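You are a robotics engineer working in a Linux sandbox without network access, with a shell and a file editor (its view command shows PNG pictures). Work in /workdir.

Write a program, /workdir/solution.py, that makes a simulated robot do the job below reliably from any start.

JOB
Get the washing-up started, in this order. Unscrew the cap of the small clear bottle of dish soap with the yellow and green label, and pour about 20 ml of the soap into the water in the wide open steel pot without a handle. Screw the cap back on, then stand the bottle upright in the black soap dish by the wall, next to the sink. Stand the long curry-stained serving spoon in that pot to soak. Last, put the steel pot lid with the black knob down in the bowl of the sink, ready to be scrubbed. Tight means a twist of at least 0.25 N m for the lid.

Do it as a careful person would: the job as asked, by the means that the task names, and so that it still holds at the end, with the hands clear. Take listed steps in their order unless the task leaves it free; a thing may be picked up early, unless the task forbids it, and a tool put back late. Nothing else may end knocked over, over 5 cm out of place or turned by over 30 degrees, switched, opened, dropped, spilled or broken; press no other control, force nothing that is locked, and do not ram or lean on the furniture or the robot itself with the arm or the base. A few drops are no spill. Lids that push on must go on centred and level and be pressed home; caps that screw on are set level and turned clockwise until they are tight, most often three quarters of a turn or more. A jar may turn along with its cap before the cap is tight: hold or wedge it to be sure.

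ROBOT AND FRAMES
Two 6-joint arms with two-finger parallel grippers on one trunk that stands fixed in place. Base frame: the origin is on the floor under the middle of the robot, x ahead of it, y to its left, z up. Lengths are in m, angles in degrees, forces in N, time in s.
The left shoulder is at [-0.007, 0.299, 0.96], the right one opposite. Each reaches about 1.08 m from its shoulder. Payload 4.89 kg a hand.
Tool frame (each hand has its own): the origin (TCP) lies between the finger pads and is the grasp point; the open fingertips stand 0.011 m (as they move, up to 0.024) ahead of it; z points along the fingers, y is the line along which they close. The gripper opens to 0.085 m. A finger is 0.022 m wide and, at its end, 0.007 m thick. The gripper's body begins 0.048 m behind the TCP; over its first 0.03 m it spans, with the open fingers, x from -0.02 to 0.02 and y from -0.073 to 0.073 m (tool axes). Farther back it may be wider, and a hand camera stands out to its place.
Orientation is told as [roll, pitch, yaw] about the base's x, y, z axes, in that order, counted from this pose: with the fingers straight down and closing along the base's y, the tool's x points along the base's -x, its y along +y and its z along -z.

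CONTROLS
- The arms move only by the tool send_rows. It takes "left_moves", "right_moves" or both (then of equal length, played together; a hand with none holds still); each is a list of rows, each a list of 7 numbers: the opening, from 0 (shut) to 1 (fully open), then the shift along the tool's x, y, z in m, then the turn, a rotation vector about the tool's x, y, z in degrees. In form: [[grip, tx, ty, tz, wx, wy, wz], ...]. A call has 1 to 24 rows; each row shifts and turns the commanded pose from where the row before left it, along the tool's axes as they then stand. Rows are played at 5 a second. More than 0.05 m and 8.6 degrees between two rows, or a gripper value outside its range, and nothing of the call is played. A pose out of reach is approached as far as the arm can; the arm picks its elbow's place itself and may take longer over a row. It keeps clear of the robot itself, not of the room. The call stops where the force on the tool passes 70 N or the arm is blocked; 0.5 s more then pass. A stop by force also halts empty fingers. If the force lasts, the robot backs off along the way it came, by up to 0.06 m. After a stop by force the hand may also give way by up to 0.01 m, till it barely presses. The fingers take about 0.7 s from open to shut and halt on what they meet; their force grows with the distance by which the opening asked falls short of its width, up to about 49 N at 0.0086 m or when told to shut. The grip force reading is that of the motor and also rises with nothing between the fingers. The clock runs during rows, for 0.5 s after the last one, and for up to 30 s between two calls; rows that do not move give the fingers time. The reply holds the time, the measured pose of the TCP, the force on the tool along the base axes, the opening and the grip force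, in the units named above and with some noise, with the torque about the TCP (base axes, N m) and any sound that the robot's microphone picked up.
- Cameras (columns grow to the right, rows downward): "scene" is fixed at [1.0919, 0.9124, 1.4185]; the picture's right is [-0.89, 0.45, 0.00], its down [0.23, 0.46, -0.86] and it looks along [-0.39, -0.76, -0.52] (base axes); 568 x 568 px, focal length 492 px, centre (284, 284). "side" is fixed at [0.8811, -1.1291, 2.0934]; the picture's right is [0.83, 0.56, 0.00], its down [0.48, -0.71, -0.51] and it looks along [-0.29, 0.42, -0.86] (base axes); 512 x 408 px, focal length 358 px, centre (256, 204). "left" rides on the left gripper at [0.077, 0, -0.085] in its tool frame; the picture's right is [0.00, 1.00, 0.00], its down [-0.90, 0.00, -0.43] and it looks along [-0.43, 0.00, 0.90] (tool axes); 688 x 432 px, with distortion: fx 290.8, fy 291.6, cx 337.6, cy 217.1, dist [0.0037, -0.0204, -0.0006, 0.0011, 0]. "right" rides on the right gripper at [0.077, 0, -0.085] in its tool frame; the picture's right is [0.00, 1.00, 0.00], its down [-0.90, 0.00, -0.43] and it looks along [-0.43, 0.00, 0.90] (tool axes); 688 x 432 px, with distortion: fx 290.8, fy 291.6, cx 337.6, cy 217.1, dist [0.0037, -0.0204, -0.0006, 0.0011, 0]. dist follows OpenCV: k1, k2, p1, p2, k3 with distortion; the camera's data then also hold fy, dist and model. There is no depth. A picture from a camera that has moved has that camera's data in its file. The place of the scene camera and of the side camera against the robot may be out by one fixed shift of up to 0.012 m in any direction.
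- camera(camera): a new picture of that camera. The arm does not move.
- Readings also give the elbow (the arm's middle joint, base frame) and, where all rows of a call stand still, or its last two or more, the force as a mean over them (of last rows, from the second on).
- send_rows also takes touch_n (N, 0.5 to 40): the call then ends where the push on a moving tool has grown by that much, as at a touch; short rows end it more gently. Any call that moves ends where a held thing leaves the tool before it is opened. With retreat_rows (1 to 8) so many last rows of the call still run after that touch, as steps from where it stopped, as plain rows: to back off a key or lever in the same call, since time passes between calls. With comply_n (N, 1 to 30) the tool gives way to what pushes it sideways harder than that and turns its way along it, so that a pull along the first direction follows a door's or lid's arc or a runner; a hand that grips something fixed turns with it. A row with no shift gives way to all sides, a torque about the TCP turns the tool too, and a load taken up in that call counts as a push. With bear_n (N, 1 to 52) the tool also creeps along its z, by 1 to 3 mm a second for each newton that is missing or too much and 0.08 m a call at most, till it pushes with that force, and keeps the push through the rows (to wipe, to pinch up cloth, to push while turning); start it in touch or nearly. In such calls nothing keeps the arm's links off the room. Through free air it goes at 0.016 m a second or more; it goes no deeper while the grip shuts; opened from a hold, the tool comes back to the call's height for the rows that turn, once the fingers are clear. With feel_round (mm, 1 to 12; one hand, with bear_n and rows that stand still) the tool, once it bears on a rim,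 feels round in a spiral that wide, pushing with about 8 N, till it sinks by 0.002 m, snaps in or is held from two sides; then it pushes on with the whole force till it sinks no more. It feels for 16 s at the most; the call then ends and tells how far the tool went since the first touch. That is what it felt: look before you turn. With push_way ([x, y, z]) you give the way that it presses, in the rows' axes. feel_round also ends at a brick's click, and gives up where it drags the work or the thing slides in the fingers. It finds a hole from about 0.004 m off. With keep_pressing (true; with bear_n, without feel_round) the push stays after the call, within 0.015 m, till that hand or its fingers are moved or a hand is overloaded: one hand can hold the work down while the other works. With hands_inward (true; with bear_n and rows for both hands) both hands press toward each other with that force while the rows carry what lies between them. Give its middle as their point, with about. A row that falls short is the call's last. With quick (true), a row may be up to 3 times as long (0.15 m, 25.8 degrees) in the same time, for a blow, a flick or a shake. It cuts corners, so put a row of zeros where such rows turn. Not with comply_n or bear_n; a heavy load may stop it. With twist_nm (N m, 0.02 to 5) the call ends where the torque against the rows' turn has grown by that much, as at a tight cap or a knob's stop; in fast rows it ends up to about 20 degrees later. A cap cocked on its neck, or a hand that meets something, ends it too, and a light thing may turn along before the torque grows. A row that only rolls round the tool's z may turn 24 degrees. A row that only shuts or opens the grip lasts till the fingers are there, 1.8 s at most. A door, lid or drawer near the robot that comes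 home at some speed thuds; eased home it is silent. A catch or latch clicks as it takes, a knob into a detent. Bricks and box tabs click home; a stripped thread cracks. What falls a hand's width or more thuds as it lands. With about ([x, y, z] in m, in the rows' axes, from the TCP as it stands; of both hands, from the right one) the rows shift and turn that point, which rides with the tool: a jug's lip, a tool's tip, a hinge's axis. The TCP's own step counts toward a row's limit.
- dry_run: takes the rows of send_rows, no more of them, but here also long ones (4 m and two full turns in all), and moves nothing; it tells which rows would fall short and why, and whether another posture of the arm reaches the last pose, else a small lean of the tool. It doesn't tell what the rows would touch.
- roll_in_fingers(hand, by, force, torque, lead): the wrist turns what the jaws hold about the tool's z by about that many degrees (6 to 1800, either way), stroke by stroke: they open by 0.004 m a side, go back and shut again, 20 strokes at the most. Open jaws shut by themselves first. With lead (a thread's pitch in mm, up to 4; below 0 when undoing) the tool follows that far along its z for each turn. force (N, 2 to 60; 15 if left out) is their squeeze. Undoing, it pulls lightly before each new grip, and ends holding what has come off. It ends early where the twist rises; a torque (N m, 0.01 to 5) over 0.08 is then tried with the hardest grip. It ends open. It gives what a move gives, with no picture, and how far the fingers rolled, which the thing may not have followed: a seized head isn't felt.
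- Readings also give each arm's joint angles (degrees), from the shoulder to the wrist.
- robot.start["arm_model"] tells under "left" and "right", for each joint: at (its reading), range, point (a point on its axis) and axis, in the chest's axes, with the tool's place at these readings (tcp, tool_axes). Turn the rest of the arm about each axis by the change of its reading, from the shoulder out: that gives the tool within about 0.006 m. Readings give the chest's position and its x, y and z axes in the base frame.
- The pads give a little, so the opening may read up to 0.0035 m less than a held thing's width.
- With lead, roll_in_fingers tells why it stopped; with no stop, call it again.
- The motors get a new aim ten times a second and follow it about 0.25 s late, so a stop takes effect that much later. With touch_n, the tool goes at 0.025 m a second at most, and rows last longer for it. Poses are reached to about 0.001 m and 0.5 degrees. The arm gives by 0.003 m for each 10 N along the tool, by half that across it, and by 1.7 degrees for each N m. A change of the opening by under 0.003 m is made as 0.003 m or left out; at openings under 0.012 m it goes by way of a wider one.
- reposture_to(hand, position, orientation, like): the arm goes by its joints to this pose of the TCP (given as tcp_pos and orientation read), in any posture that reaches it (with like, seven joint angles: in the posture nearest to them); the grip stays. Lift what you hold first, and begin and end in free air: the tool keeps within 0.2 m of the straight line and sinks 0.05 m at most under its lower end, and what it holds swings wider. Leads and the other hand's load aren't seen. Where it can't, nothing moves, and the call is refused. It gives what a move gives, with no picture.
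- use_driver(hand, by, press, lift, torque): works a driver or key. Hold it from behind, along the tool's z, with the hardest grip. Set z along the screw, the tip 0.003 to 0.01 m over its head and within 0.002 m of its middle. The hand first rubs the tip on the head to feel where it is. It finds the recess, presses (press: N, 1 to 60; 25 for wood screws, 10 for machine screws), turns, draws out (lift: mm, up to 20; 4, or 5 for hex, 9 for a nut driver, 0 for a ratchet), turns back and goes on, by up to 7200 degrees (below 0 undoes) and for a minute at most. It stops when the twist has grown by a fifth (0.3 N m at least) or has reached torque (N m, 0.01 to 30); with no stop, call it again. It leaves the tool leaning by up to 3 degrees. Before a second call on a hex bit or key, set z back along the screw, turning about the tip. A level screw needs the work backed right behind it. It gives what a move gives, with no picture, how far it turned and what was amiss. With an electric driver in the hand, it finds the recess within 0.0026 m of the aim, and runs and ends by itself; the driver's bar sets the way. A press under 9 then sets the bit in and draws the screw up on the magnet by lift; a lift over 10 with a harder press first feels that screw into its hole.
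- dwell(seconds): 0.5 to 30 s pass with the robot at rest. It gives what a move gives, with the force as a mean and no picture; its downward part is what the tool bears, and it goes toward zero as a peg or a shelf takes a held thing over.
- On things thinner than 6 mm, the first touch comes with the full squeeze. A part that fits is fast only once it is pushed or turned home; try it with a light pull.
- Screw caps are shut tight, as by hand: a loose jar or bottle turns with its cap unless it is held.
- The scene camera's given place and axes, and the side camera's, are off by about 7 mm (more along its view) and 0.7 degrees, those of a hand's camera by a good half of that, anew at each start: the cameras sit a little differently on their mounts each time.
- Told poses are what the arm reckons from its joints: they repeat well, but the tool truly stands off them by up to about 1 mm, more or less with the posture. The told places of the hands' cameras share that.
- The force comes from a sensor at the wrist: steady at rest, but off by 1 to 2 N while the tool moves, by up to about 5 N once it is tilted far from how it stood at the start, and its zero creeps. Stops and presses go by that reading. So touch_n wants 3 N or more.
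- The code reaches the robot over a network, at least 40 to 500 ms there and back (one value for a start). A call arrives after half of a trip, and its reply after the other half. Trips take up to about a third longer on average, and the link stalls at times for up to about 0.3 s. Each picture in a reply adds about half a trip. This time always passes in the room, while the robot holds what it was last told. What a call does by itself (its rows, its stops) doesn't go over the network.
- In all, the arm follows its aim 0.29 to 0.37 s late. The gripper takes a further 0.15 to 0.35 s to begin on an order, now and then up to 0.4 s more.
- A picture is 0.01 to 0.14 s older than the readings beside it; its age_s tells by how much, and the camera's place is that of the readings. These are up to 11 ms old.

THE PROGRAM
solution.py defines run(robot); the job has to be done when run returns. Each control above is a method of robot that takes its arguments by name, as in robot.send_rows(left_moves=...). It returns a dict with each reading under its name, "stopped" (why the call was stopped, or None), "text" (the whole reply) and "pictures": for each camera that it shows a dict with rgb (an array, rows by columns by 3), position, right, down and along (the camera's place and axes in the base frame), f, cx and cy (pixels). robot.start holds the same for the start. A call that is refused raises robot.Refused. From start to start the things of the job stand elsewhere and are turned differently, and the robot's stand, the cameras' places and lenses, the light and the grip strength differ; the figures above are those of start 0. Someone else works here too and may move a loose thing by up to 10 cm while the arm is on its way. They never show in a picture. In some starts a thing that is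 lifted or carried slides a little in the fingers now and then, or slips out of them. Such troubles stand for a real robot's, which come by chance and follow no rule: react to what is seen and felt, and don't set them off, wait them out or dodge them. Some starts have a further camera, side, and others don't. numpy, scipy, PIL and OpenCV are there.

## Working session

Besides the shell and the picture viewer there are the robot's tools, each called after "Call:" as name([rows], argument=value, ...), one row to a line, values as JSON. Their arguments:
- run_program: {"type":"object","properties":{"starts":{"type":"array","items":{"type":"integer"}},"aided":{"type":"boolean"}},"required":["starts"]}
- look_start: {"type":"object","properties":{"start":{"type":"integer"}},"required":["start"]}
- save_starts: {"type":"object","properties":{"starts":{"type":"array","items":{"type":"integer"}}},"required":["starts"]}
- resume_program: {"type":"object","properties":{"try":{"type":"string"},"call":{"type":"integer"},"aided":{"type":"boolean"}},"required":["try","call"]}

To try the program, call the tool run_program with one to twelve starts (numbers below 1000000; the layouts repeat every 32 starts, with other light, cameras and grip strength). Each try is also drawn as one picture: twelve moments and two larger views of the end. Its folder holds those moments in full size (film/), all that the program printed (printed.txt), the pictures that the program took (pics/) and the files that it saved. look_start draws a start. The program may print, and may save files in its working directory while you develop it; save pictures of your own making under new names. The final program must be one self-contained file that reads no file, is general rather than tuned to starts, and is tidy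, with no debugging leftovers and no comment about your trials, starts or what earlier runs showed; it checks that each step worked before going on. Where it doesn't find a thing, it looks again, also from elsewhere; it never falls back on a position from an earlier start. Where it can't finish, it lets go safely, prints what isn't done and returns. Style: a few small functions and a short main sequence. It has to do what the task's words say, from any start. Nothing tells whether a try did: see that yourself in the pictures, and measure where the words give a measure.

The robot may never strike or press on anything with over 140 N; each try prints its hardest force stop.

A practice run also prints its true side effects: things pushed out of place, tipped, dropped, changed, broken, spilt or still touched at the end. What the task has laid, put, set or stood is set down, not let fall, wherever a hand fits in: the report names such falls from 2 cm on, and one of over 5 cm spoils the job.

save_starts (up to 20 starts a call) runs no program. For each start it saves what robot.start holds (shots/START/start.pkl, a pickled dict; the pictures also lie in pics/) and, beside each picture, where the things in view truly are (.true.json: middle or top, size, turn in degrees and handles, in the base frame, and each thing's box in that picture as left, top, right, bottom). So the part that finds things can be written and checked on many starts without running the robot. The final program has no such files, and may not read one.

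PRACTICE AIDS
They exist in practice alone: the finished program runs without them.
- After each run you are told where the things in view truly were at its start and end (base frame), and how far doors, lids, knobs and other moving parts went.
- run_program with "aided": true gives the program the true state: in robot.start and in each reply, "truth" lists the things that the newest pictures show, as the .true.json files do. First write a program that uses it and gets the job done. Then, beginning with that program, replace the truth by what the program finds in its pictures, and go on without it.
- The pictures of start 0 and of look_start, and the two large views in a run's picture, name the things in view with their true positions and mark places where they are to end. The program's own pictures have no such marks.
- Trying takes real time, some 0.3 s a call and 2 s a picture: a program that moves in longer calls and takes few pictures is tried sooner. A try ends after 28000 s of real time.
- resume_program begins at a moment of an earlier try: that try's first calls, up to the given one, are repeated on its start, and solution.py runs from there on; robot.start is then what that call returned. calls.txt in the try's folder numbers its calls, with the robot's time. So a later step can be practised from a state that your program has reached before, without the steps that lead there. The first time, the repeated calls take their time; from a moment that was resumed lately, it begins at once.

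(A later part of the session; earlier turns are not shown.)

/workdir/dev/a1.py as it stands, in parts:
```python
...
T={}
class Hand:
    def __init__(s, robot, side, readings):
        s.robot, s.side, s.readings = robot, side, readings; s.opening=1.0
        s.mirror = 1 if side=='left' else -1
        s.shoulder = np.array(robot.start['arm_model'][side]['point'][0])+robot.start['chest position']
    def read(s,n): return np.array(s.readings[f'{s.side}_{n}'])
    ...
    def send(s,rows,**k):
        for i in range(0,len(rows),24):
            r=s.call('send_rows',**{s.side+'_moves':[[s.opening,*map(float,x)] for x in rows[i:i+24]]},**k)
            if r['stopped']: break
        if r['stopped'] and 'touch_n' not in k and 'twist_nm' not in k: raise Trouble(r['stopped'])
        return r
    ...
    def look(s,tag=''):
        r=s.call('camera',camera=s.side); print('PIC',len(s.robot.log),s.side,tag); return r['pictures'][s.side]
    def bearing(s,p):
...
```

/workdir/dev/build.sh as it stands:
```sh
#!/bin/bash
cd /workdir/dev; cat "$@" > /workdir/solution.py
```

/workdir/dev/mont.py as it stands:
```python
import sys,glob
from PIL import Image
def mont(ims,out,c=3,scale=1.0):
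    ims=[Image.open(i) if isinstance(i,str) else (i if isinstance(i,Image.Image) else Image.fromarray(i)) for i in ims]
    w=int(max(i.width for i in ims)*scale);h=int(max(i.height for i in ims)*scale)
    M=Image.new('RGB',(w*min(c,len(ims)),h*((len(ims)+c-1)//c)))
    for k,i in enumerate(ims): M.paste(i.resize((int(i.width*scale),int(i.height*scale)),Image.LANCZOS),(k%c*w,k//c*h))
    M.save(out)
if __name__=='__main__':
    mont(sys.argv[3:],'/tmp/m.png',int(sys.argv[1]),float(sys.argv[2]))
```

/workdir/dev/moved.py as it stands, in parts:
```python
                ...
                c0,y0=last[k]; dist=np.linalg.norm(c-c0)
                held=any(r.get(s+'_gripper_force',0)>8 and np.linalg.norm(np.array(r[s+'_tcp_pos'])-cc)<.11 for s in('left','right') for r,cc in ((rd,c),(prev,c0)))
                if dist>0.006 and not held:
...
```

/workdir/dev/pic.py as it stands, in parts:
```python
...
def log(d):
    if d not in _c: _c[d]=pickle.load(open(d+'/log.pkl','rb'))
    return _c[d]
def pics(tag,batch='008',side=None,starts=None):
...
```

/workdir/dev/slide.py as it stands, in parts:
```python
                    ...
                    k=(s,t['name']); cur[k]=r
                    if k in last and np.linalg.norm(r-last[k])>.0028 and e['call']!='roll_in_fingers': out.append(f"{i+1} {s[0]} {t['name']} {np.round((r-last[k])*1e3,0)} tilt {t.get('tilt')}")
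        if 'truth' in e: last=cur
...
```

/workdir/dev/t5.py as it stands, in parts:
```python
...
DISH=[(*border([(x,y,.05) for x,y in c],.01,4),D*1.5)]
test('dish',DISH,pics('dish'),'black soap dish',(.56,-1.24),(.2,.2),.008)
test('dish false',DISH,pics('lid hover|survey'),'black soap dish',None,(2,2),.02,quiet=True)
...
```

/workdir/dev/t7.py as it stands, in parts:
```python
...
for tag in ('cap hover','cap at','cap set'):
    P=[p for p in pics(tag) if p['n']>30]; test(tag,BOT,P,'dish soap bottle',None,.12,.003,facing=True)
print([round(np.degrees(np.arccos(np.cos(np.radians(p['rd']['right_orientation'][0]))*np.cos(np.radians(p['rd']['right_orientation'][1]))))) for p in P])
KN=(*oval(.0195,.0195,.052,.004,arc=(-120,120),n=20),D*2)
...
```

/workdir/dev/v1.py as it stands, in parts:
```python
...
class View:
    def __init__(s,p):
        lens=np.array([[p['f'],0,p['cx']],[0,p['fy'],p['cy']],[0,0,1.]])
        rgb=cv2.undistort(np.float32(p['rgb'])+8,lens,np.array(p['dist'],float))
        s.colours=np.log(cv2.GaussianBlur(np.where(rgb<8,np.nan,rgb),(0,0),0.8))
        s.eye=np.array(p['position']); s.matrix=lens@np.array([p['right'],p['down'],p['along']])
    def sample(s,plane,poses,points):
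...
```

```bash
cd /workdir/dev; cat > a2.py <<'E'
"""Start the washing-up: soap into the pot, bottle into its dish, spoon into the pot, lid into the sink.

Things are found in the hand cameras' pictures by fitting their outlines. Lengths are in m, angles in degrees.
"""
from collections import namedtuple

import cv2
import numpy as np
from scipy.ndimage import map_coordinates
from scipy.spatial.transform import Rotation

UP = np.array([0.0, 0.0, 1.0])
FINGERS_DOWN = np.diag([-1.0, 1.0, -1.0])
OPEN = 0.085
COUNTER = 0.85
CAP_GRIP = COUNTER + 0.158
KNOB_GRIP = COUNTER + 0.055
POT_RIM = COUNTER + 0.105
SINK_DEPTH = 0.17
BENCH = np.array([0.71, -0.28, COUNTER])  # free spot where both hands can work on the bottle
DOSE = 20.0  # ml
ML_PER_M = 1710.0  # inner cross-section of the bottle


class Trouble(Exception):
    """A step cannot be finished."""


class Slipped(Trouble):
    """The thing in the hand is lost."""


# ---------------------------------------------------------------- geometry

def rot(vector):
    return Rotation.from_rotvec(vector, degrees=True).as_matrix()


def rotvec(matrix):
    return Rotation.from_matrix(matrix).as_rotvec(degrees=True)


def heading(azimuth):
    return rot(azimuth * UP)[:, 0]


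def tool(azimuth, dip=90):
    """Tool axes with the fingers pointing that way and dipping below the horizontal."""
    return rot(azimuth * UP) @ rot([0, dip - 90, 0]) @ FINGERS_DOWN


def at(place, height):
    return np.array([place[0], place[1], height])


def apart(a, b):
    return np.hypot(a[0] - b[0], a[1] - b[1])


def wrap(angle):
    return (angle + 180) % 360 - 180


# ---------------------------------------------------------------- what things look like
# An edge is two rows of points, just inside and just outside an outline, in the thing's own frame, with the
# weights on log RGB that should read higher inside. Differences of logs do not depend on light or colour cast.

Edge = namedtuple("Edge", "inside outside colour gain", defaults=[1.0])
Shape = namedtuple("Shape", "name edges step sure turn_step views", defaults=[0, ()])
BLUE, LIME, TEAL, DARK = np.array([[-1, 0, 1], [-2, 3, -1], [-1, 1, 0], [-1 / 3] * 3])


def oval(a, b, z, gap, arc=(0, 360), count=24, x=0.0):
    t = np.radians(arc[0] + (np.arange(count) + 0.5) * (arc[1] - arc[0]) / count)
    return np.array([np.c_[x + (a + g) * np.cos(t), (b + g) * np.sin(t), np.full(count, z)] for g in (-gap, gap)])


def line(start, end, outward, count=6):
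    return np.array([np.linspace(start, end, count) + sign * np.array(outward) for sign in (-1, 1)])


def flanks(start, end, gap, count=6):
    left = line(start, end, [0, gap, 0], count)
    return np.hstack([left, left * [1, -1, 1]])


def border(corners, z, gap, count):
    corners = [at(corner, z) for corner in corners]
    sides = zip(corners, corners[1:] + corners[:1])
    return np.hstack([line(a, b, gap * np.cross(b - a, UP) / apart(a, b), count) for a, b in sides])


def stripe(inside, outside, colour):
    """The edge for a thin line that stands out from both of its sides."""
    return Edge(np.vstack([(inside + outside) / 2] * 2), np.vstack([inside, outside]), colour)


CAP_EDGE = Edge(*np.hstack([oval(0.0145, 0.0145, 0.163, 0.0025, (-110, 110), 16),
                            oval(0.0145, 0.0145, 0.142, 0.0025, (110, 250), 8),
                            flanks([0, 0.0145, 0.144], [0, 0.0145, 0.156], 0.0025, 3)]), [-6, 0, 7])
BODY_EDGE = Edge(*flanks([0, 0.027, 0.015], [0, 0.027, 0.085], 0.015), 3 * LIME, 1.2)
KNOB_EDGE = Edge(*oval(0.0195, 0.0195, 0.052, 0.004, (-120, 120)), 2 * DARK)
DISH_OUTLINE = [(0.153, -0.057), (0.135, 0.0), (0.142, 0.033), (0.06, 0.085), (-0.025, 0.106), (-0.085, 0.086),
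                (-0.13, 0.03), (-0.15, -0.055), (-0.1, -0.078), (0.03, -0.082)]
SINK_OUTLINE = [(0.228, -0.202), (0.228, 0.202), (-0.228, 0.202), (-0.228, -0.202)]

# Shapes without a turn step are round and always face the camera. Views are the spots that a search looks at.
BOTTLE = Shape("soap bottle", [CAP_EDGE, BODY_EDGE], 0.003, 0.62,
               views=[(0.77, -0.08), (0.87, 0.07), (0.87, -0.22), (0.68, 0.06), (0.68, -0.24)])
POT = Shape("pot", [Edge(*oval(0.101, 0.101, 0.105, 0.005, count=48), 12 * BLUE)], 0.005, 0.5,
            views=[(0.78, 0.15), (0.74, 0.03), (0.8, 0.28)])
SPOON = Shape("spoon", [Edge(*oval(0.04, 0.028, 0.018, 0.006, count=16, x=0.095), -4 * BLUE - DARK),
                        Edge(*flanks([-0.115, 0.008, 0.002], [0.04, 0.006, 0.021], 0.006, 10), 12 * BLUE)],
              0.008, 0.58, 4, [(0.76, 0.46), (0.76, 0.3), (0.76, 0.62)])
LID = Shape("pot lid", [KNOB_EDGE, Edge(*oval(0.108, 0.108, 0.004, 0.007, count=48), 12 * BLUE, 1.5)], 0.004, 0.62,
            views=[(0.63, -0.93), (0.5, -0.96), (0.74, -0.98), (0.62, -0.78)])
DISH = Shape("soap dish", [Edge(*border(DISH_OUTLINE, 0.05, 0.01, 4), 1.5 * DARK)], 0.008, 0.62, 4,
             [(0.56, -1.22), (0.48, -1.17), (0.62, -1.17)])
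SINK = Shape("sink", [stripe(*border(SINK_OUTLINE, 0.0, 0.014, 10), 2 * DARK)], 0.004, 0.55, 4,
             [(0.16, -0.93), (0.25, -0.93), (0.16, -0.85)])
LABEL = Shape("label", [Edge(*[oval(0.029, 0.0215, z, 0, (182, 240), 10)[0] for z in (0.011, 0.007)], 1.5 * TEAL),
                        Edge(*np.hstack([line([-0.029, 0, 0.013], [-0.029, 0, 0.027], [0, 0.0015, 0]),
                                         line([-0.004, -0.0192, 0.013], [-0.004, -0.0192, 0.024], [0, -0.002, 0])]),
                             1.5 * TEAL)], 0.002, 0.45, 4)
SOAP = Shape("soap", [Edge(*oval(0.0275, 0.02, 0.0, 0.003, (25, 160)), [0, 2, -1])], 0.001, 0.3, 4)
COLLAR = Shape("neck", [stripe(*oval(0.0127, 0.0127, 0.139, 0.003), [-3, 0, 5])], 0.001, 0.55)
SOAKING = Shape("spoon", [Edge(*oval(0.028, 0.028, 0.025, 0.011), -4 * BLUE)], 0.006, 0.52)
KNOB = Shape("pot lid", [KNOB_EDGE], 0.004, 0.7)


class View:
    """A picture in which shapes are looked for. A pose is [x, y, z, turn] of a thing's foot."""

    def __init__(self, picture):
        lens = np.array([[picture["f"], 0, picture["cx"]], [0, picture["fy"], picture["cy"]], [0, 0, 1.0]])
        rgb = cv2.undistort(np.float32(picture["rgb"]) + 8, lens, np.array(picture["dist"], float))
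        self.colours = np.log(cv2.GaussianBlur(np.where(rgb < 7, np.nan, rgb), (0, 0), 0.8))
        self.eye = np.array(picture["position"])
        self.matrix = lens @ np.array([picture["right"], picture["down"], picture["along"]])

    def sample(self, colour, poses, points):
        x, y, z, turn = np.atleast_2d(poses).T[..., None]
        flat = x + 1j * y + np.exp(1j * np.radians(turn)) * (points[:, 0] + 1j * points[:, 1])
        rays = np.stack([flat.real, flat.imag, z + points[:, 2]], -1) - self.eye
        u, v, depth = np.moveaxis(rays @ self.matrix.T, -1, 0)
        depth = np.maximum(depth, 1e-3)
        return map_coordinates(self.colours @ np.float32(colour), [v / depth, u / depth], order=1, cval=np.nan)

    def score(self, shape, poses):
        """Near 1 where every edge of the shape shows its contrast all along."""
        scores = []
        for edge in shape.edges:
            contrast = self.sample(edge.colour, poses, edge.inside) - self.sample(edge.colour, poses, edge.outside)
            scores.append(np.minimum(1, edge.gain * np.nan_to_num(np.tanh(contrast)).mean(1)))
        return (np.mean(scores, 0) + np.min(scores, 0)) / 2

    def fit(self, shape, pose, span):
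        """The best pose within span of the given one, on a coarse and then a fine grid, and its score."""
        step = np.array([shape.step] * 3 + [shape.turn_step or 360])
        for _ in range(2):
            ticks = [middle + size * np.arange(-(half // size), half // size + 1)
                     for middle, half, size in zip(pose, span, step)]
            poses = np.stack(np.meshgrid(*ticks), -1).reshape(-1, 4)
            if not shape.turn_step:
                poses[:, 3] = np.degrees(np.arctan2(poses[:, 1] - self.eye[1], poses[:, 0] - self.eye[0]))
            scores = np.concatenate([self.score(shape, some) for some in np.array_split(poses, 1 + len(poses) // 20000)])
            pose, span, step = poses[scores.argmax()], np.minimum(span, 2 * step), step / 4
        return np.average(poses, 0, np.maximum(scores - scores.max() + 0.05, 0)), scores.max()

    def find(self, shape, near, reach, turning=0, floor=COUNTER):
        """The pose of the shape within reach of a place, or None."""
        pose, score = self.fit(shape, [*at(near, floor), near[3] if turning and len(near) > 3 else 0],
                               [reach, reach, 0, turning])
        return pose if score >= shape.sure else None

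    def label_turn(self, bottle):
        """How far the bottle is turned from showing its narrow end, with the label on the right half."""
        across = np.arange(-0.04, 0.04, 0.0005)
        patch = np.array([[-0.02, y, z] for z in np.arange(0.008, 0.034, 0.003) for y in across])
        pose = [*at(bottle, COUNTER), 0]
        teal = across[(self.sample(TEAL, pose, patch).reshape(-1, len(across)) > 0.6).any(0)]
        if len(teal) < 4:
            return 90.0
        turn = np.degrees(np.arcsin(np.clip((0.0155 - 0.0005 * len(teal)) / 0.03, -1, 1)))
        ends = np.percentile(teal, [5, 95]) + [-0.006, 0.006]
        beside = np.array([[-0.02, y, z] for y in ends for z in np.linspace(0.008, 0.02, 8)])
        right, left = self.sample(LIME, pose, beside).reshape(2, -1).mean(1)
        return turn if left > right else wrap(180 - turn)


# ---------------------------------------------------------------- the arms

class Hand:
    """One arm, moved by poses in the base frame."""

    def __init__(self, robot, side, readings):
        self.robot, self.side, self.readings = robot, side, readings
        self.mirror = 1 if side == "left" else -1
        self.shoulder = np.add(robot.start["arm_model"][side]["point"][0], robot.start["chest position"])
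        self.opening = OPEN

    @property
    def pos(self):
        return np.array(self.readings[self.side + "_tcp_pos"])

    @property
    def axes(self):
        angles = self.readings[self.side + "_orientation"]
        return Rotation.from_euler("xyz", angles, degrees=True).as_matrix() @ FINGERS_DOWN

    @property
    def width(self):
        return self.readings[self.side + "_width"]

    def call(self, control, **arguments):
        """Use a control and tell why it stopped, if it did."""
        reply = getattr(self.robot, control)(**arguments)
        self.readings.update(reply)
        if "left the tool" in (reply["stopped"] or ""):
            raise Slipped(f"the {self.side} hand lost what it held")
        return reply["stopped"] or ""

    def look(self):
        return View(self.robot.camera(camera=self.side)["pictures"][self.side])

    def send(self, rows, **options):
        for first in range(0, len(rows), 24):
            moves = [[self.opening / OPEN, *map(float, row)] for row in rows[first:first + 24]]
            stopped = self.call("send_rows", **{self.side + "_moves": moves}, **options)
            if stopped and not options:
                raise Trouble(f"the {self.side} hand was {stopped}")
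            if stopped:
                return True
        return False

    def follow(self, goals, step=0.04, **options):
        """Go through (position, axes) goals, turning the wrist the way that stays in its range. True on a stop."""
        path = [(self.pos, self.axes)]
        for goal, goal_axes in goals:
            point, axes = path[-1]
            swing = self.azimuth(goal, goal_axes) - self.azimuth(point, axes)
            tilt = rotvec(axes.T @ rot(-swing * UP) @ goal_axes)
            count = int(max(np.linalg.norm(goal - point) / step, (abs(swing) + np.linalg.norm(tilt)) / 8)) + 1
            path += [(point + t * (goal - point), rot(t * swing * UP) @ axes @ rot(t * tilt))
                     for t in np.arange(1, count + 1) / count]
        rows = [[*(a.T @ (q - p)), *rotvec(a.T @ b)] for (p, a), (q, b) in zip(path, path[1:])]
        stopped = self.send(rows, **options)
        if not stopped and np.linalg.norm(self.pos - path[-1][0]) > 0.015:
            raise Trouble(f"the {self.side} hand cannot reach {path[-1][0].round(2)}")
        return stopped

    def move(self, point, axes=None, **options):
        return self.follow([(point, self.axes if axes is None else axes)], **options)

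    def grip(self, opening):
        self.opening = opening
        self.send([[0] * 6])
        return self.width

    def lower(self, height, step=0.002):
        """Sink at most to that height. True if something bears the hand's load, felt twice at the same place."""
        felt = np.inf
        while self.move(at(self.pos, height), step=step, touch_n=3):
            if felt - self.pos[2] < 0.002:
                return True
            felt = self.pos[2]
        return False

    def release(self, opening=OPEN, back=0.08):
        self.grip(opening)
        self.move(self.pos - back * self.axes[:, 2], step=0.025)

    def bearing(self, point):
        """The direction of the arm's plane when it reaches for the point."""
        x, y = point[:2] - self.shoulder[:2]
        return np.degrees(np.arctan2(y, x) + self.mirror * np.arcsin(0.134 / np.hypot(x, y)))

    def azimuth(self, point, axes):
        """The tool's turn about the vertical, within half a turn of the arm's bearing."""
        quaternion, bearing = Rotation.from_matrix(axes @ FINGERS_DOWN).as_quat(), self.bearing(point)
        return bearing + wrap(2 * np.degrees(np.arctan2(quaternion[2], quaternion[3])) - bearing)

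    def stretch(self, point, axes):
        """The distance that upper arm and forearm have to span for a pose."""
        wrist = point - 0.242 * axes[:, 2]
        sideways = heading(self.bearing(wrist) + 90)
        link = np.cross(axes[:, 2], sideways)
        return np.linalg.norm(wrist + 0.134 * self.mirror * sideways - 0.1 * link / np.linalg.norm(link) - self.shoulder)

    def lean(self, point, back=0.0, azimuth=None):
        """The most upright axes with which the arm reaches the point, or that far back from it along the tool."""
        bearing = self.bearing(point)
        upright = tool(bearing if azimuth is None else bearing + np.clip(wrap(azimuth - bearing), -171, 171))
        for angle in range(0, 70, 5):
            axes = rot(-angle * heading(bearing + 90)) @ upright
            if self.stretch(point - back * axes[:, 2], axes) < 0.795:
                break
        return axes

    def face(self, spot, distance=0.37):
        """Look at a spot of the worktop from above."""
        spot = at(spot, COUNTER)
        axes = self.lean(spot, distance)
        self.move(spot - distance * axes[:, 2], axes)
        return self.look()

    def park(self):
        self.move(np.array([0.55, 0.5 * self.mirror, 1.2]), tool(0))


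# ---------------------------------------------------------------- finding, taking and setting down

def sightings(hand, shape, hint=None):
    """Look for a thing from one view after another and yield its pose whenever it shows."""
    for spot in ([] if hint is None else [hint, hint]) + 2 * shape.views:
        pose = hand.face(spot).find(shape, spot[:2], 0.27, 180 if shape is SPOON else 0)
        if pose is not None:
            yield pose
    raise Trouble(f"the {shape.name} could not be found or taken")


def locate(hand, shape):
    """The pose of a thing, once two looks agree on it."""
    for pose in sightings(hand, shape):
        again = hand.face(pose, 0.3).find(shape, pose, 0.12) if shape is POT else pose
        if again is not None and apart(again, pose) < 0.03:
            return again


def close_in(hand, shape, pose, grasp, stops):
    """Come down on a thing, looking again at every stop. False if it has gone or something is in the way."""
    for distance in stops + [None]:
        point, azimuth = grasp(pose)
        axes = hand.lean(point + 0.07 * UP, azimuth=azimuth)
        if distance == stops[0]:
            hand.move(point - distance * axes[:, 2], axes)
        elif hand.move(point - (distance or 0) * axes[:, 2], axes, step=0.005, touch_n=5):
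            return False
        if distance is None:
            return True
        before, pose = pose, hand.look().find(shape, pose, 0.12, 30 if shape.turn_step else 0)
        if pose is None or (distance != stops[0] and apart(pose, before) > 0.015):
            return False


def take(hand, shape, grasp, stops, widths, opening=OPEN, hint=None, axes_for=None):
    """Find a thing and shut the fingers on it."""
    for pose in sightings(hand, shape, hint):
        hand.opening = opening
        if close_in(hand, shape, pose, grasp, stops):
            if axes_for:
                hand.move(hand.pos, axes_for(hand.pos))
            if widths[0] < hand.grip(0) < widths[1]:
                return
        hand.release(opening)
        hand.opening = OPEN


def set_down(hand, point, axes=None):
    """Lower the load until it rests, at about the given position of the tool."""
    hand.move(point + 0.022 * UP, axes, step=0.025)
    if not hand.lower(point[2] - 0.014):
        raise Slipped(f"the {hand.side} hand felt nothing where its load should stand")


def persist(hand, step, *arguments):
    """Run a step anew whenever its load slips from the hand."""
    for _ in range(3):
        try:
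            return step(*arguments)
        except Slipped:
            hand.release()
    return step(*arguments)


def carry(hand, goal, lift):
    """Lift the load, swing it over the goal with the arm's own turn, and return the tool's axes there."""
    point, axes = hand.pos, hand.axes
    turned = rot((hand.bearing(goal) - hand.bearing(point)) * UP) @ axes
    hand.move(point + lift * UP, step=0.015)
    hand.move(at(goal, point[2] + lift), turned, step=0.03)


# ---------------------------------------------------------------- the bottle

def take_cap(hand, goal, lift, hint=None):
    """Grip the bottle by its cap, leaning as far as it takes to reach both it and the goal."""
    def axes_for(point):
        there = hand.lean(at(goal, CAP_GRIP + lift))
        there = rot((hand.bearing(point) - hand.bearing(goal)) * UP) @ there
        return max(there, hand.lean(point + lift * UP), key=lambda axes: axes[2, 2])
    take(hand, BOTTLE, lambda pose: (at(pose, CAP_GRIP), None), [0.11, 0.04, 0.0], (0.026, 0.032),
         hint=hint, axes_for=axes_for)


def bring_bottle(hand, goal, lift, hint=None):
    take_cap(hand, goal, lift, hint)
    carry(hand, goal, lift)
    set_down(hand, at(goal, CAP_GRIP))


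SIDE_GRIP = tool(0, 30)


def stand_off(left, bottle, back=0.06):
    """Hold the open left hand a little short of the bottle and look at it."""
    left.move(at(bottle, COUNTER + 0.085) - back * SIDE_GRIP[:, 2], SIDE_GRIP, step=0.025)
    return left.look()


def square_up(left, right, hint):
    """Stand the bottle on the bench spot, narrow end to the left hand, the right hand centred on its cap."""
    left.park()
    bring_bottle(right, BENCH, 0.06, hint)
    left.follow([(BENCH + [-0.15, 0.3, 0.3], tool(0, 50)), (BENCH + [-0.113, 0, 0.21], SIDE_GRIP)])
    turn = stand_off(left, BENCH).label_turn(BENCH)
    right.grip(OPEN)
    right.move(at(BENCH, CAP_GRIP + 0.002), tool(np.copysign(90, turn)))
    if not 0.026 < right.grip(0) < 0.032:
        raise Slipped("the cap is not between the fingers")
    for _ in range(6):
        right.move(at(BENCH, CAP_GRIP + 0.006), rot(-turn * UP) @ right.axes)
        turn = left.look().label_turn(BENCH)
        if abs(turn) < 4 and right.lower(CAP_GRIP - 0.01, 0.001):
            return
    raise Trouble("the bottle could not be turned toward the left hand")


def gauge(left, near):
    """Where the left camera sees the bottle standing, and how many ml of soap it sees in it."""
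    for back in (0.06, 0.09, 0.075, 0.12):
        view = stand_off(left, near, back)
        bottle = view.find(LABEL, near[:2], 0.11, 28)
        if bottle is not None:
            surface, score = view.fit(SOAP, bottle + [0, 0, 0.04, 0], [0, 0.003, 0.037, 0])
            if score >= SOAP.sure:
                return bottle, ML_PER_M * (surface[2] - COUNTER)
    raise Trouble("the soap's level cannot be seen")


def hold_body(left, bottle):
    if left.move(at(bottle, COUNTER + 0.085), step=0.005, touch_n=5) or not 0.038 < left.grip(0.03) < 0.047:
        raise Trouble("the left hand could not grip the bottle")


def unscrew(right):
    """Take the cap off. Returns the tool's position as it came free, and where the neck shows from above that."""
    for force in (30, 45, 60):
        if "come off" in right.call("roll_in_fingers", hand="right", by=-900, force=force, lead=-3):
            right.opening, free = 0.0, right.pos
            right.move(free + 0.03 * UP, step=0.008)
            return free, see_neck(right, free)
    raise Trouble("the cap does not come off")


def see_neck(right, free):
    for rise in (0.05, 0.06, 0.08):
        right.move(free + rise * UP, tool(0))
        neck = right.look().find(COLLAR, free, 0.03)
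        if neck is not None:
            return neck
    raise Trouble("the bottle's open neck cannot be seen")


def screw_on(right, free, neck):
    """Seat the cap on the neck, turn it home and try it with a twist."""
    for _ in range(3):
        seat = free + at(see_neck(right, free) - neck, 0)
        right.move(seat + 0.025 * UP, step=0.01)
        right.move(seat - 0.016 * UP, step=0.0015, touch_n=3)
        if right.pos[2] > seat[2]:
            right.send([[0] * 6] * 3, bear_n=6, feel_round=4)
        if right.pos[2] < seat[2] + 0.006:
            break
    else:
        raise Trouble("the cap does not go onto the neck")
    for _ in range(3):
        right.grip(0.045)
        right.move(at(right.pos, CAP_GRIP + 0.003), tool(0))
        right.call("roll_in_fingers", hand="right", by=900, force=20, lead=3, torque=0.45)
        right.grip(0.045)
        right.move(at(right.pos, CAP_GRIP + 0.002), tool(0))
        right.grip(0)
        if right.send([[0, 0, 0, 0, 0, 2]] * 10, twist_nm=0.3):
            return right.release()
    raise Trouble("the cap does not get tight")


def pour_pose(pot, tilt):
    """The left hand's pose that tips the bottle sideways, its mouth ending over the middle of the pot."""
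    part = min(tilt, 90) / 90
    return at(pot, POT_RIM + 0.12 - 0.04 * part) - [0, 0.075, 0], rot([-tilt, 0, 0]) @ tool(20 * part, 30)


def pour(left, right, pot, tilt, seconds):
    """Carry the open bottle to the pot, tip it for a while and stand it back on the bench spot."""
    home = left.pos
    left.move(at(home, POT_RIM + 0.12), step=0.015)
    left.move(*pour_pose(pot, 0), step=0.03)
    left.follow([pour_pose(pot, t) for t in np.linspace(0, 60, 9)[1:]])
    right.look()
    left.look()
    left.follow([pour_pose(pot, t) for t in np.linspace(60, tilt, 9)[1:]])
    left.call("dwell", seconds=seconds)
    right.look()
    left.follow([pour_pose(pot, t) for t in np.linspace(tilt, 0, 17)[1:]])
    left.call("dwell", seconds=4)
    left.move(at(home, POT_RIM + 0.12), step=0.03)
    set_down(left, home)
    left.grip(OPEN)


def add_soap(left, right):
    pot = locate(left, POT)
    left.park()
    bottle = next(sightings(right, BOTTLE))
    if apart(bottle, right.shoulder) > max(1.0, apart(bottle, left.shoulder)):
        right.park()
        spot = BENCH + [0, 0.1, 0]
        persist(left, bring_bottle, left, spot, 0.12, bottle)
        left.release()
        bottle = spot
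    persist(right, square_up, left, right, bottle)
    seen, full = gauge(left, BENCH)
    bottle, bias = BENCH, BENCH - seen[:3]
    hold_body(left, bottle)
    free, neck = unscrew(right)
    right.move(free + [-0.04, -0.12, 0.2], tool(40, 70))
    dose(left, right, pot, full, bias)
    right.move(free + [-0.02, -0.05, 0.12], tool(0))
    screw_on(right, free, neck)
    left.release()
    left.follow([(BENCH + [-0.113, 0, 0.23], SIDE_GRIP), (BENCH + [-0.15, 0.3, 0.3], tool(0, 50))])
    left.park()


def stand_bottle(right):
    spot = locate(right, DISH)[:3] + [-0.05, 0.008, 0]
    take_cap(right, spot, 0.08, BENCH)
    carry(right, spot, 0.08)
    right.look()
    set_down(right, at(spot, CAP_GRIP + 0.004))
    right.release()
    right.move(right.pos + 0.06 * UP)
    if right.face(spot).find(BOTTLE, spot, 0.04) is None:
        print("! the bottle does not show standing in the dish")


# ---------------------------------------------------------------- the spoon and the pot lid

def soak_spoon(left):
    pot = locate(left, POT)
    take(left, SPOON, lambda pose: (at(pose, 0.877) + 0.015 * heading(pose[3]), pose[3]), [0.125, 0.028],
         (0.0012, 0.016), 0.05)
    side = np.sign(left.azimuth(left.pos, left.axes) - left.bearing(left.pos))
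    azimuth = left.bearing(pot) + 125 * side
    axes = tool(azimuth, 127)
    rest = at(pot, COUNTER + 0.005) + 0.055 * heading(azimuth) + 0.119 * axes[:, 0] - 0.01 * axes[:, 2]
    left.move(at(left.pos, 1.06), step=0.015)
    left.move(rest + 0.135 * UP, axes, step=0.03)
    left.look()
    set_down(left, rest)
    left.release(0.035)
    left.opening = OPEN
    left.move(left.pos + 0.1 * UP)
    if left.face(pot, 0.33).find(SOAKING, pot, 0.07) is None:
        print("! the spoon does not show in the pot")
    left.park()


def sink_lid(right):
    sink = locate(right, SINK)[:3] + [0, 0.008, 0]
    take(right, LID, lambda pose: (at(pose, KNOB_GRIP), None), [0.11, 0.03], (0.035, 0.043))
    carry(right, sink, 0.07)
    set_down(right, at(sink, KNOB_GRIP - SINK_DEPTH))
    right.grip(OPEN)
    right.move(right.pos + 0.15 * UP)
    if right.look().find(KNOB, sink, 0.05, floor=COUNTER - SINK_DEPTH) is None:
        print("! the lid does not show in the sink")
    right.move(right.pos + [0.1, 0.15, 0.2])


def run(robot):
    readings = dict(robot.start)
    left, right = Hand(robot, "left", readings), Hand(robot, "right", readings)
    add_soap(left, right)
    persist(right, stand_bottle, right)
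    persist(left, soak_spoon, left)
    persist(right, sink_lid, right)
E
cat > x1.py <<'E'


def dose(left, right, pot, full, bias):
    import random
    rng = random.Random(int(abs(pot[0]) * 1e7))
    tilt = rng.choice([104, 110, 116, 122]); now = full; msg = '! full %.1f tilt %d:' % (full, tilt)
    for k in range(3):
        if k == 1: right.move(at(pot, 1.27) + [-0.1, -0.36, 0], tool(30, 75))
        if k == 2: right.move(at(pot, 1.22) + [-0.02, -0.4, 0], tool(85, 70))
        s = rng.choice([0.5, 1.5, 3])
        if k == 2: s = 4
        pour(left, right, pot, tilt, s)
        if k: right.move(BENCH + [-0.04, -0.12, 0.37], tool(40, 70))
        seen, a = gauge(left, BENCH)
        left.call('dwell', seconds=12); seen, b = gauge(left, BENCH)
        msg += ' %.1fs %.1f(%.1f)' % (s, now - b, b - a); now = b
        hold_body(left, seen[:3] + bias)
        if now < 11: break
    print(msg)
E
cat > rec.py <<'E'


# ---- development recorder (not part of the final program)
import pickle as _pickle, time as _time, sys as _sys, traceback as _tb
np.set_printoptions(precision=4, suppress=True, linewidth=170)
def _stack(n=2):
    fr = _sys._getframe(n); st = []
    while fr and len(st) < 9 and fr.f_code.co_name != 'run': st.append(fr.f_code.co_name); fr = fr.f_back
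    return st
class _Rec:
    def __init__(s, robot):
        s._r = robot; s.start = robot.start; s.Refused = robot.Refused; s.log = []
    def __getattr__(s, name):
        def f(**k):
            r = getattr(s._r, name)(**k); st = _stack()
            e = {a: b for a, b in r.items() if a != 'pictures'}
            e.update(call=name, args=k, stack=st, wall=_time.time()); s.log.append(e)
            tag = '<'.join(x for x in st if x not in ('look', 'call', 'send', 'follow', 'move', 'persist'))
            if name == 'camera': print('PIC', len(s.log), k['camera'], tag)
            if r['stopped']: print('  stop', len(s.log), r.get('clock'), tag, r['stopped'][:75], r.get('left_tcp_pos'), r.get('right_tcp_pos'))
            return r
        return f
_fit = View.fit
def _fit_logged(self, shape, pose, span):
    p, sc = _fit(self, shape, pose, span); print('  fit', shape.name, p, round(float(sc), 2), 'LOW' if sc < shape.sure else ''); return p, sc
View.fit = _fit_logged
_lt = View.label_turn
def _lt_logged(self, b):
    t = _lt(self, b); print('  turn', round(float(t), 1)); return t
View.label_turn = _lt_logged
_run = run
def run(robot):
    rec = _Rec(robot); out = _sys.stdout
    class Tee:
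        def write(s, t):
            open('log.txt', 'a').write(t)
            if t.startswith('!') or 'Not done' in t: out.write(t + '\n')
        def flush(s): pass
    _sys.stdout = Tee()
    try: _run(rec)
    except Exception as e: print(_tb.format_exc()); print('!%r in %s' % (e, [f.name for f in _tb.extract_tb(e.__traceback__)][2:]))
    finally:
        _sys.stdout = out; _pickle.dump(rec.log, open('log.pkl', 'wb'))
E
./build.sh a2.py x1.py rec.py; python3 - <<'E'
from pic import *
exec(open('a2.py').read())
print(['%d>%.0f'%(p['T']['dish soap bottle']['yaw'],View(p).label_turn(BENCH)) for p in pics('yaw0|yaw1|capped')])
E=[]
for p in pics('yaw1|capped'):
    t=p['T']['dish soap bottle']; v=View(p); zb=t['foot_top_z'][0]
    b,s1=v.fit(LABEL,[.71,-.28,zb,0],[.11,.11,0,28]); s,s2=v.fit(SOAP,b+[0,0,.04,0],[0,.003,.037,0]); E.append([*(b[:2]-t['centre'][:2])*1e3,b[3]-t['yaw'],s1,(s[2]-zb)*1710,s2,(s[1]-b[1])*1e3])
E=np.array(E); print(E.mean(0),E.std(0),E.min(0)); print(E[::2,4].round(1),(E[::2,4]-E[1::2,4]).round(1))
E
```

```text
['-2>0', '0>2', '8>10', '-117>-75', '0>5', '-2>4', '-54>-118', '0>0', '-9>-8', '-95>-90', '0>2', '9>10', '-41>-41', '0>3', '-11>-8', '-23>-16', '0>3', '-12>-7', '-166>-171', '-1>1', '-6>-4', '-64>-90', '0>-2', '-1>-2', '171>170', '6>8', '6>8', '-36>-36', '0>3', '-9>-7', '84>90', '0>2', '-12>-8', '-37>-41', '0>1', '-4>-3']
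[ 0.7043  1.2316  3.1     0.7142 36.0074  0.7084  0.2167] [3.6557 4.1162 1.9023 0.0695 4.4023 0.0298 1.2575] [-4.9898 -4.8265 -0.9722  0.5707 29.8918  0.6441 -2.7261]
[40.1 41.9 45.3 36.1 40.  38.7 33.6 40.5 45.5 38.5 35.5 37.1] [6.3 9.  9.2 4.4 7.9 5.1 3.7 8.5 9.6 7.9 4.8 4.9]
```

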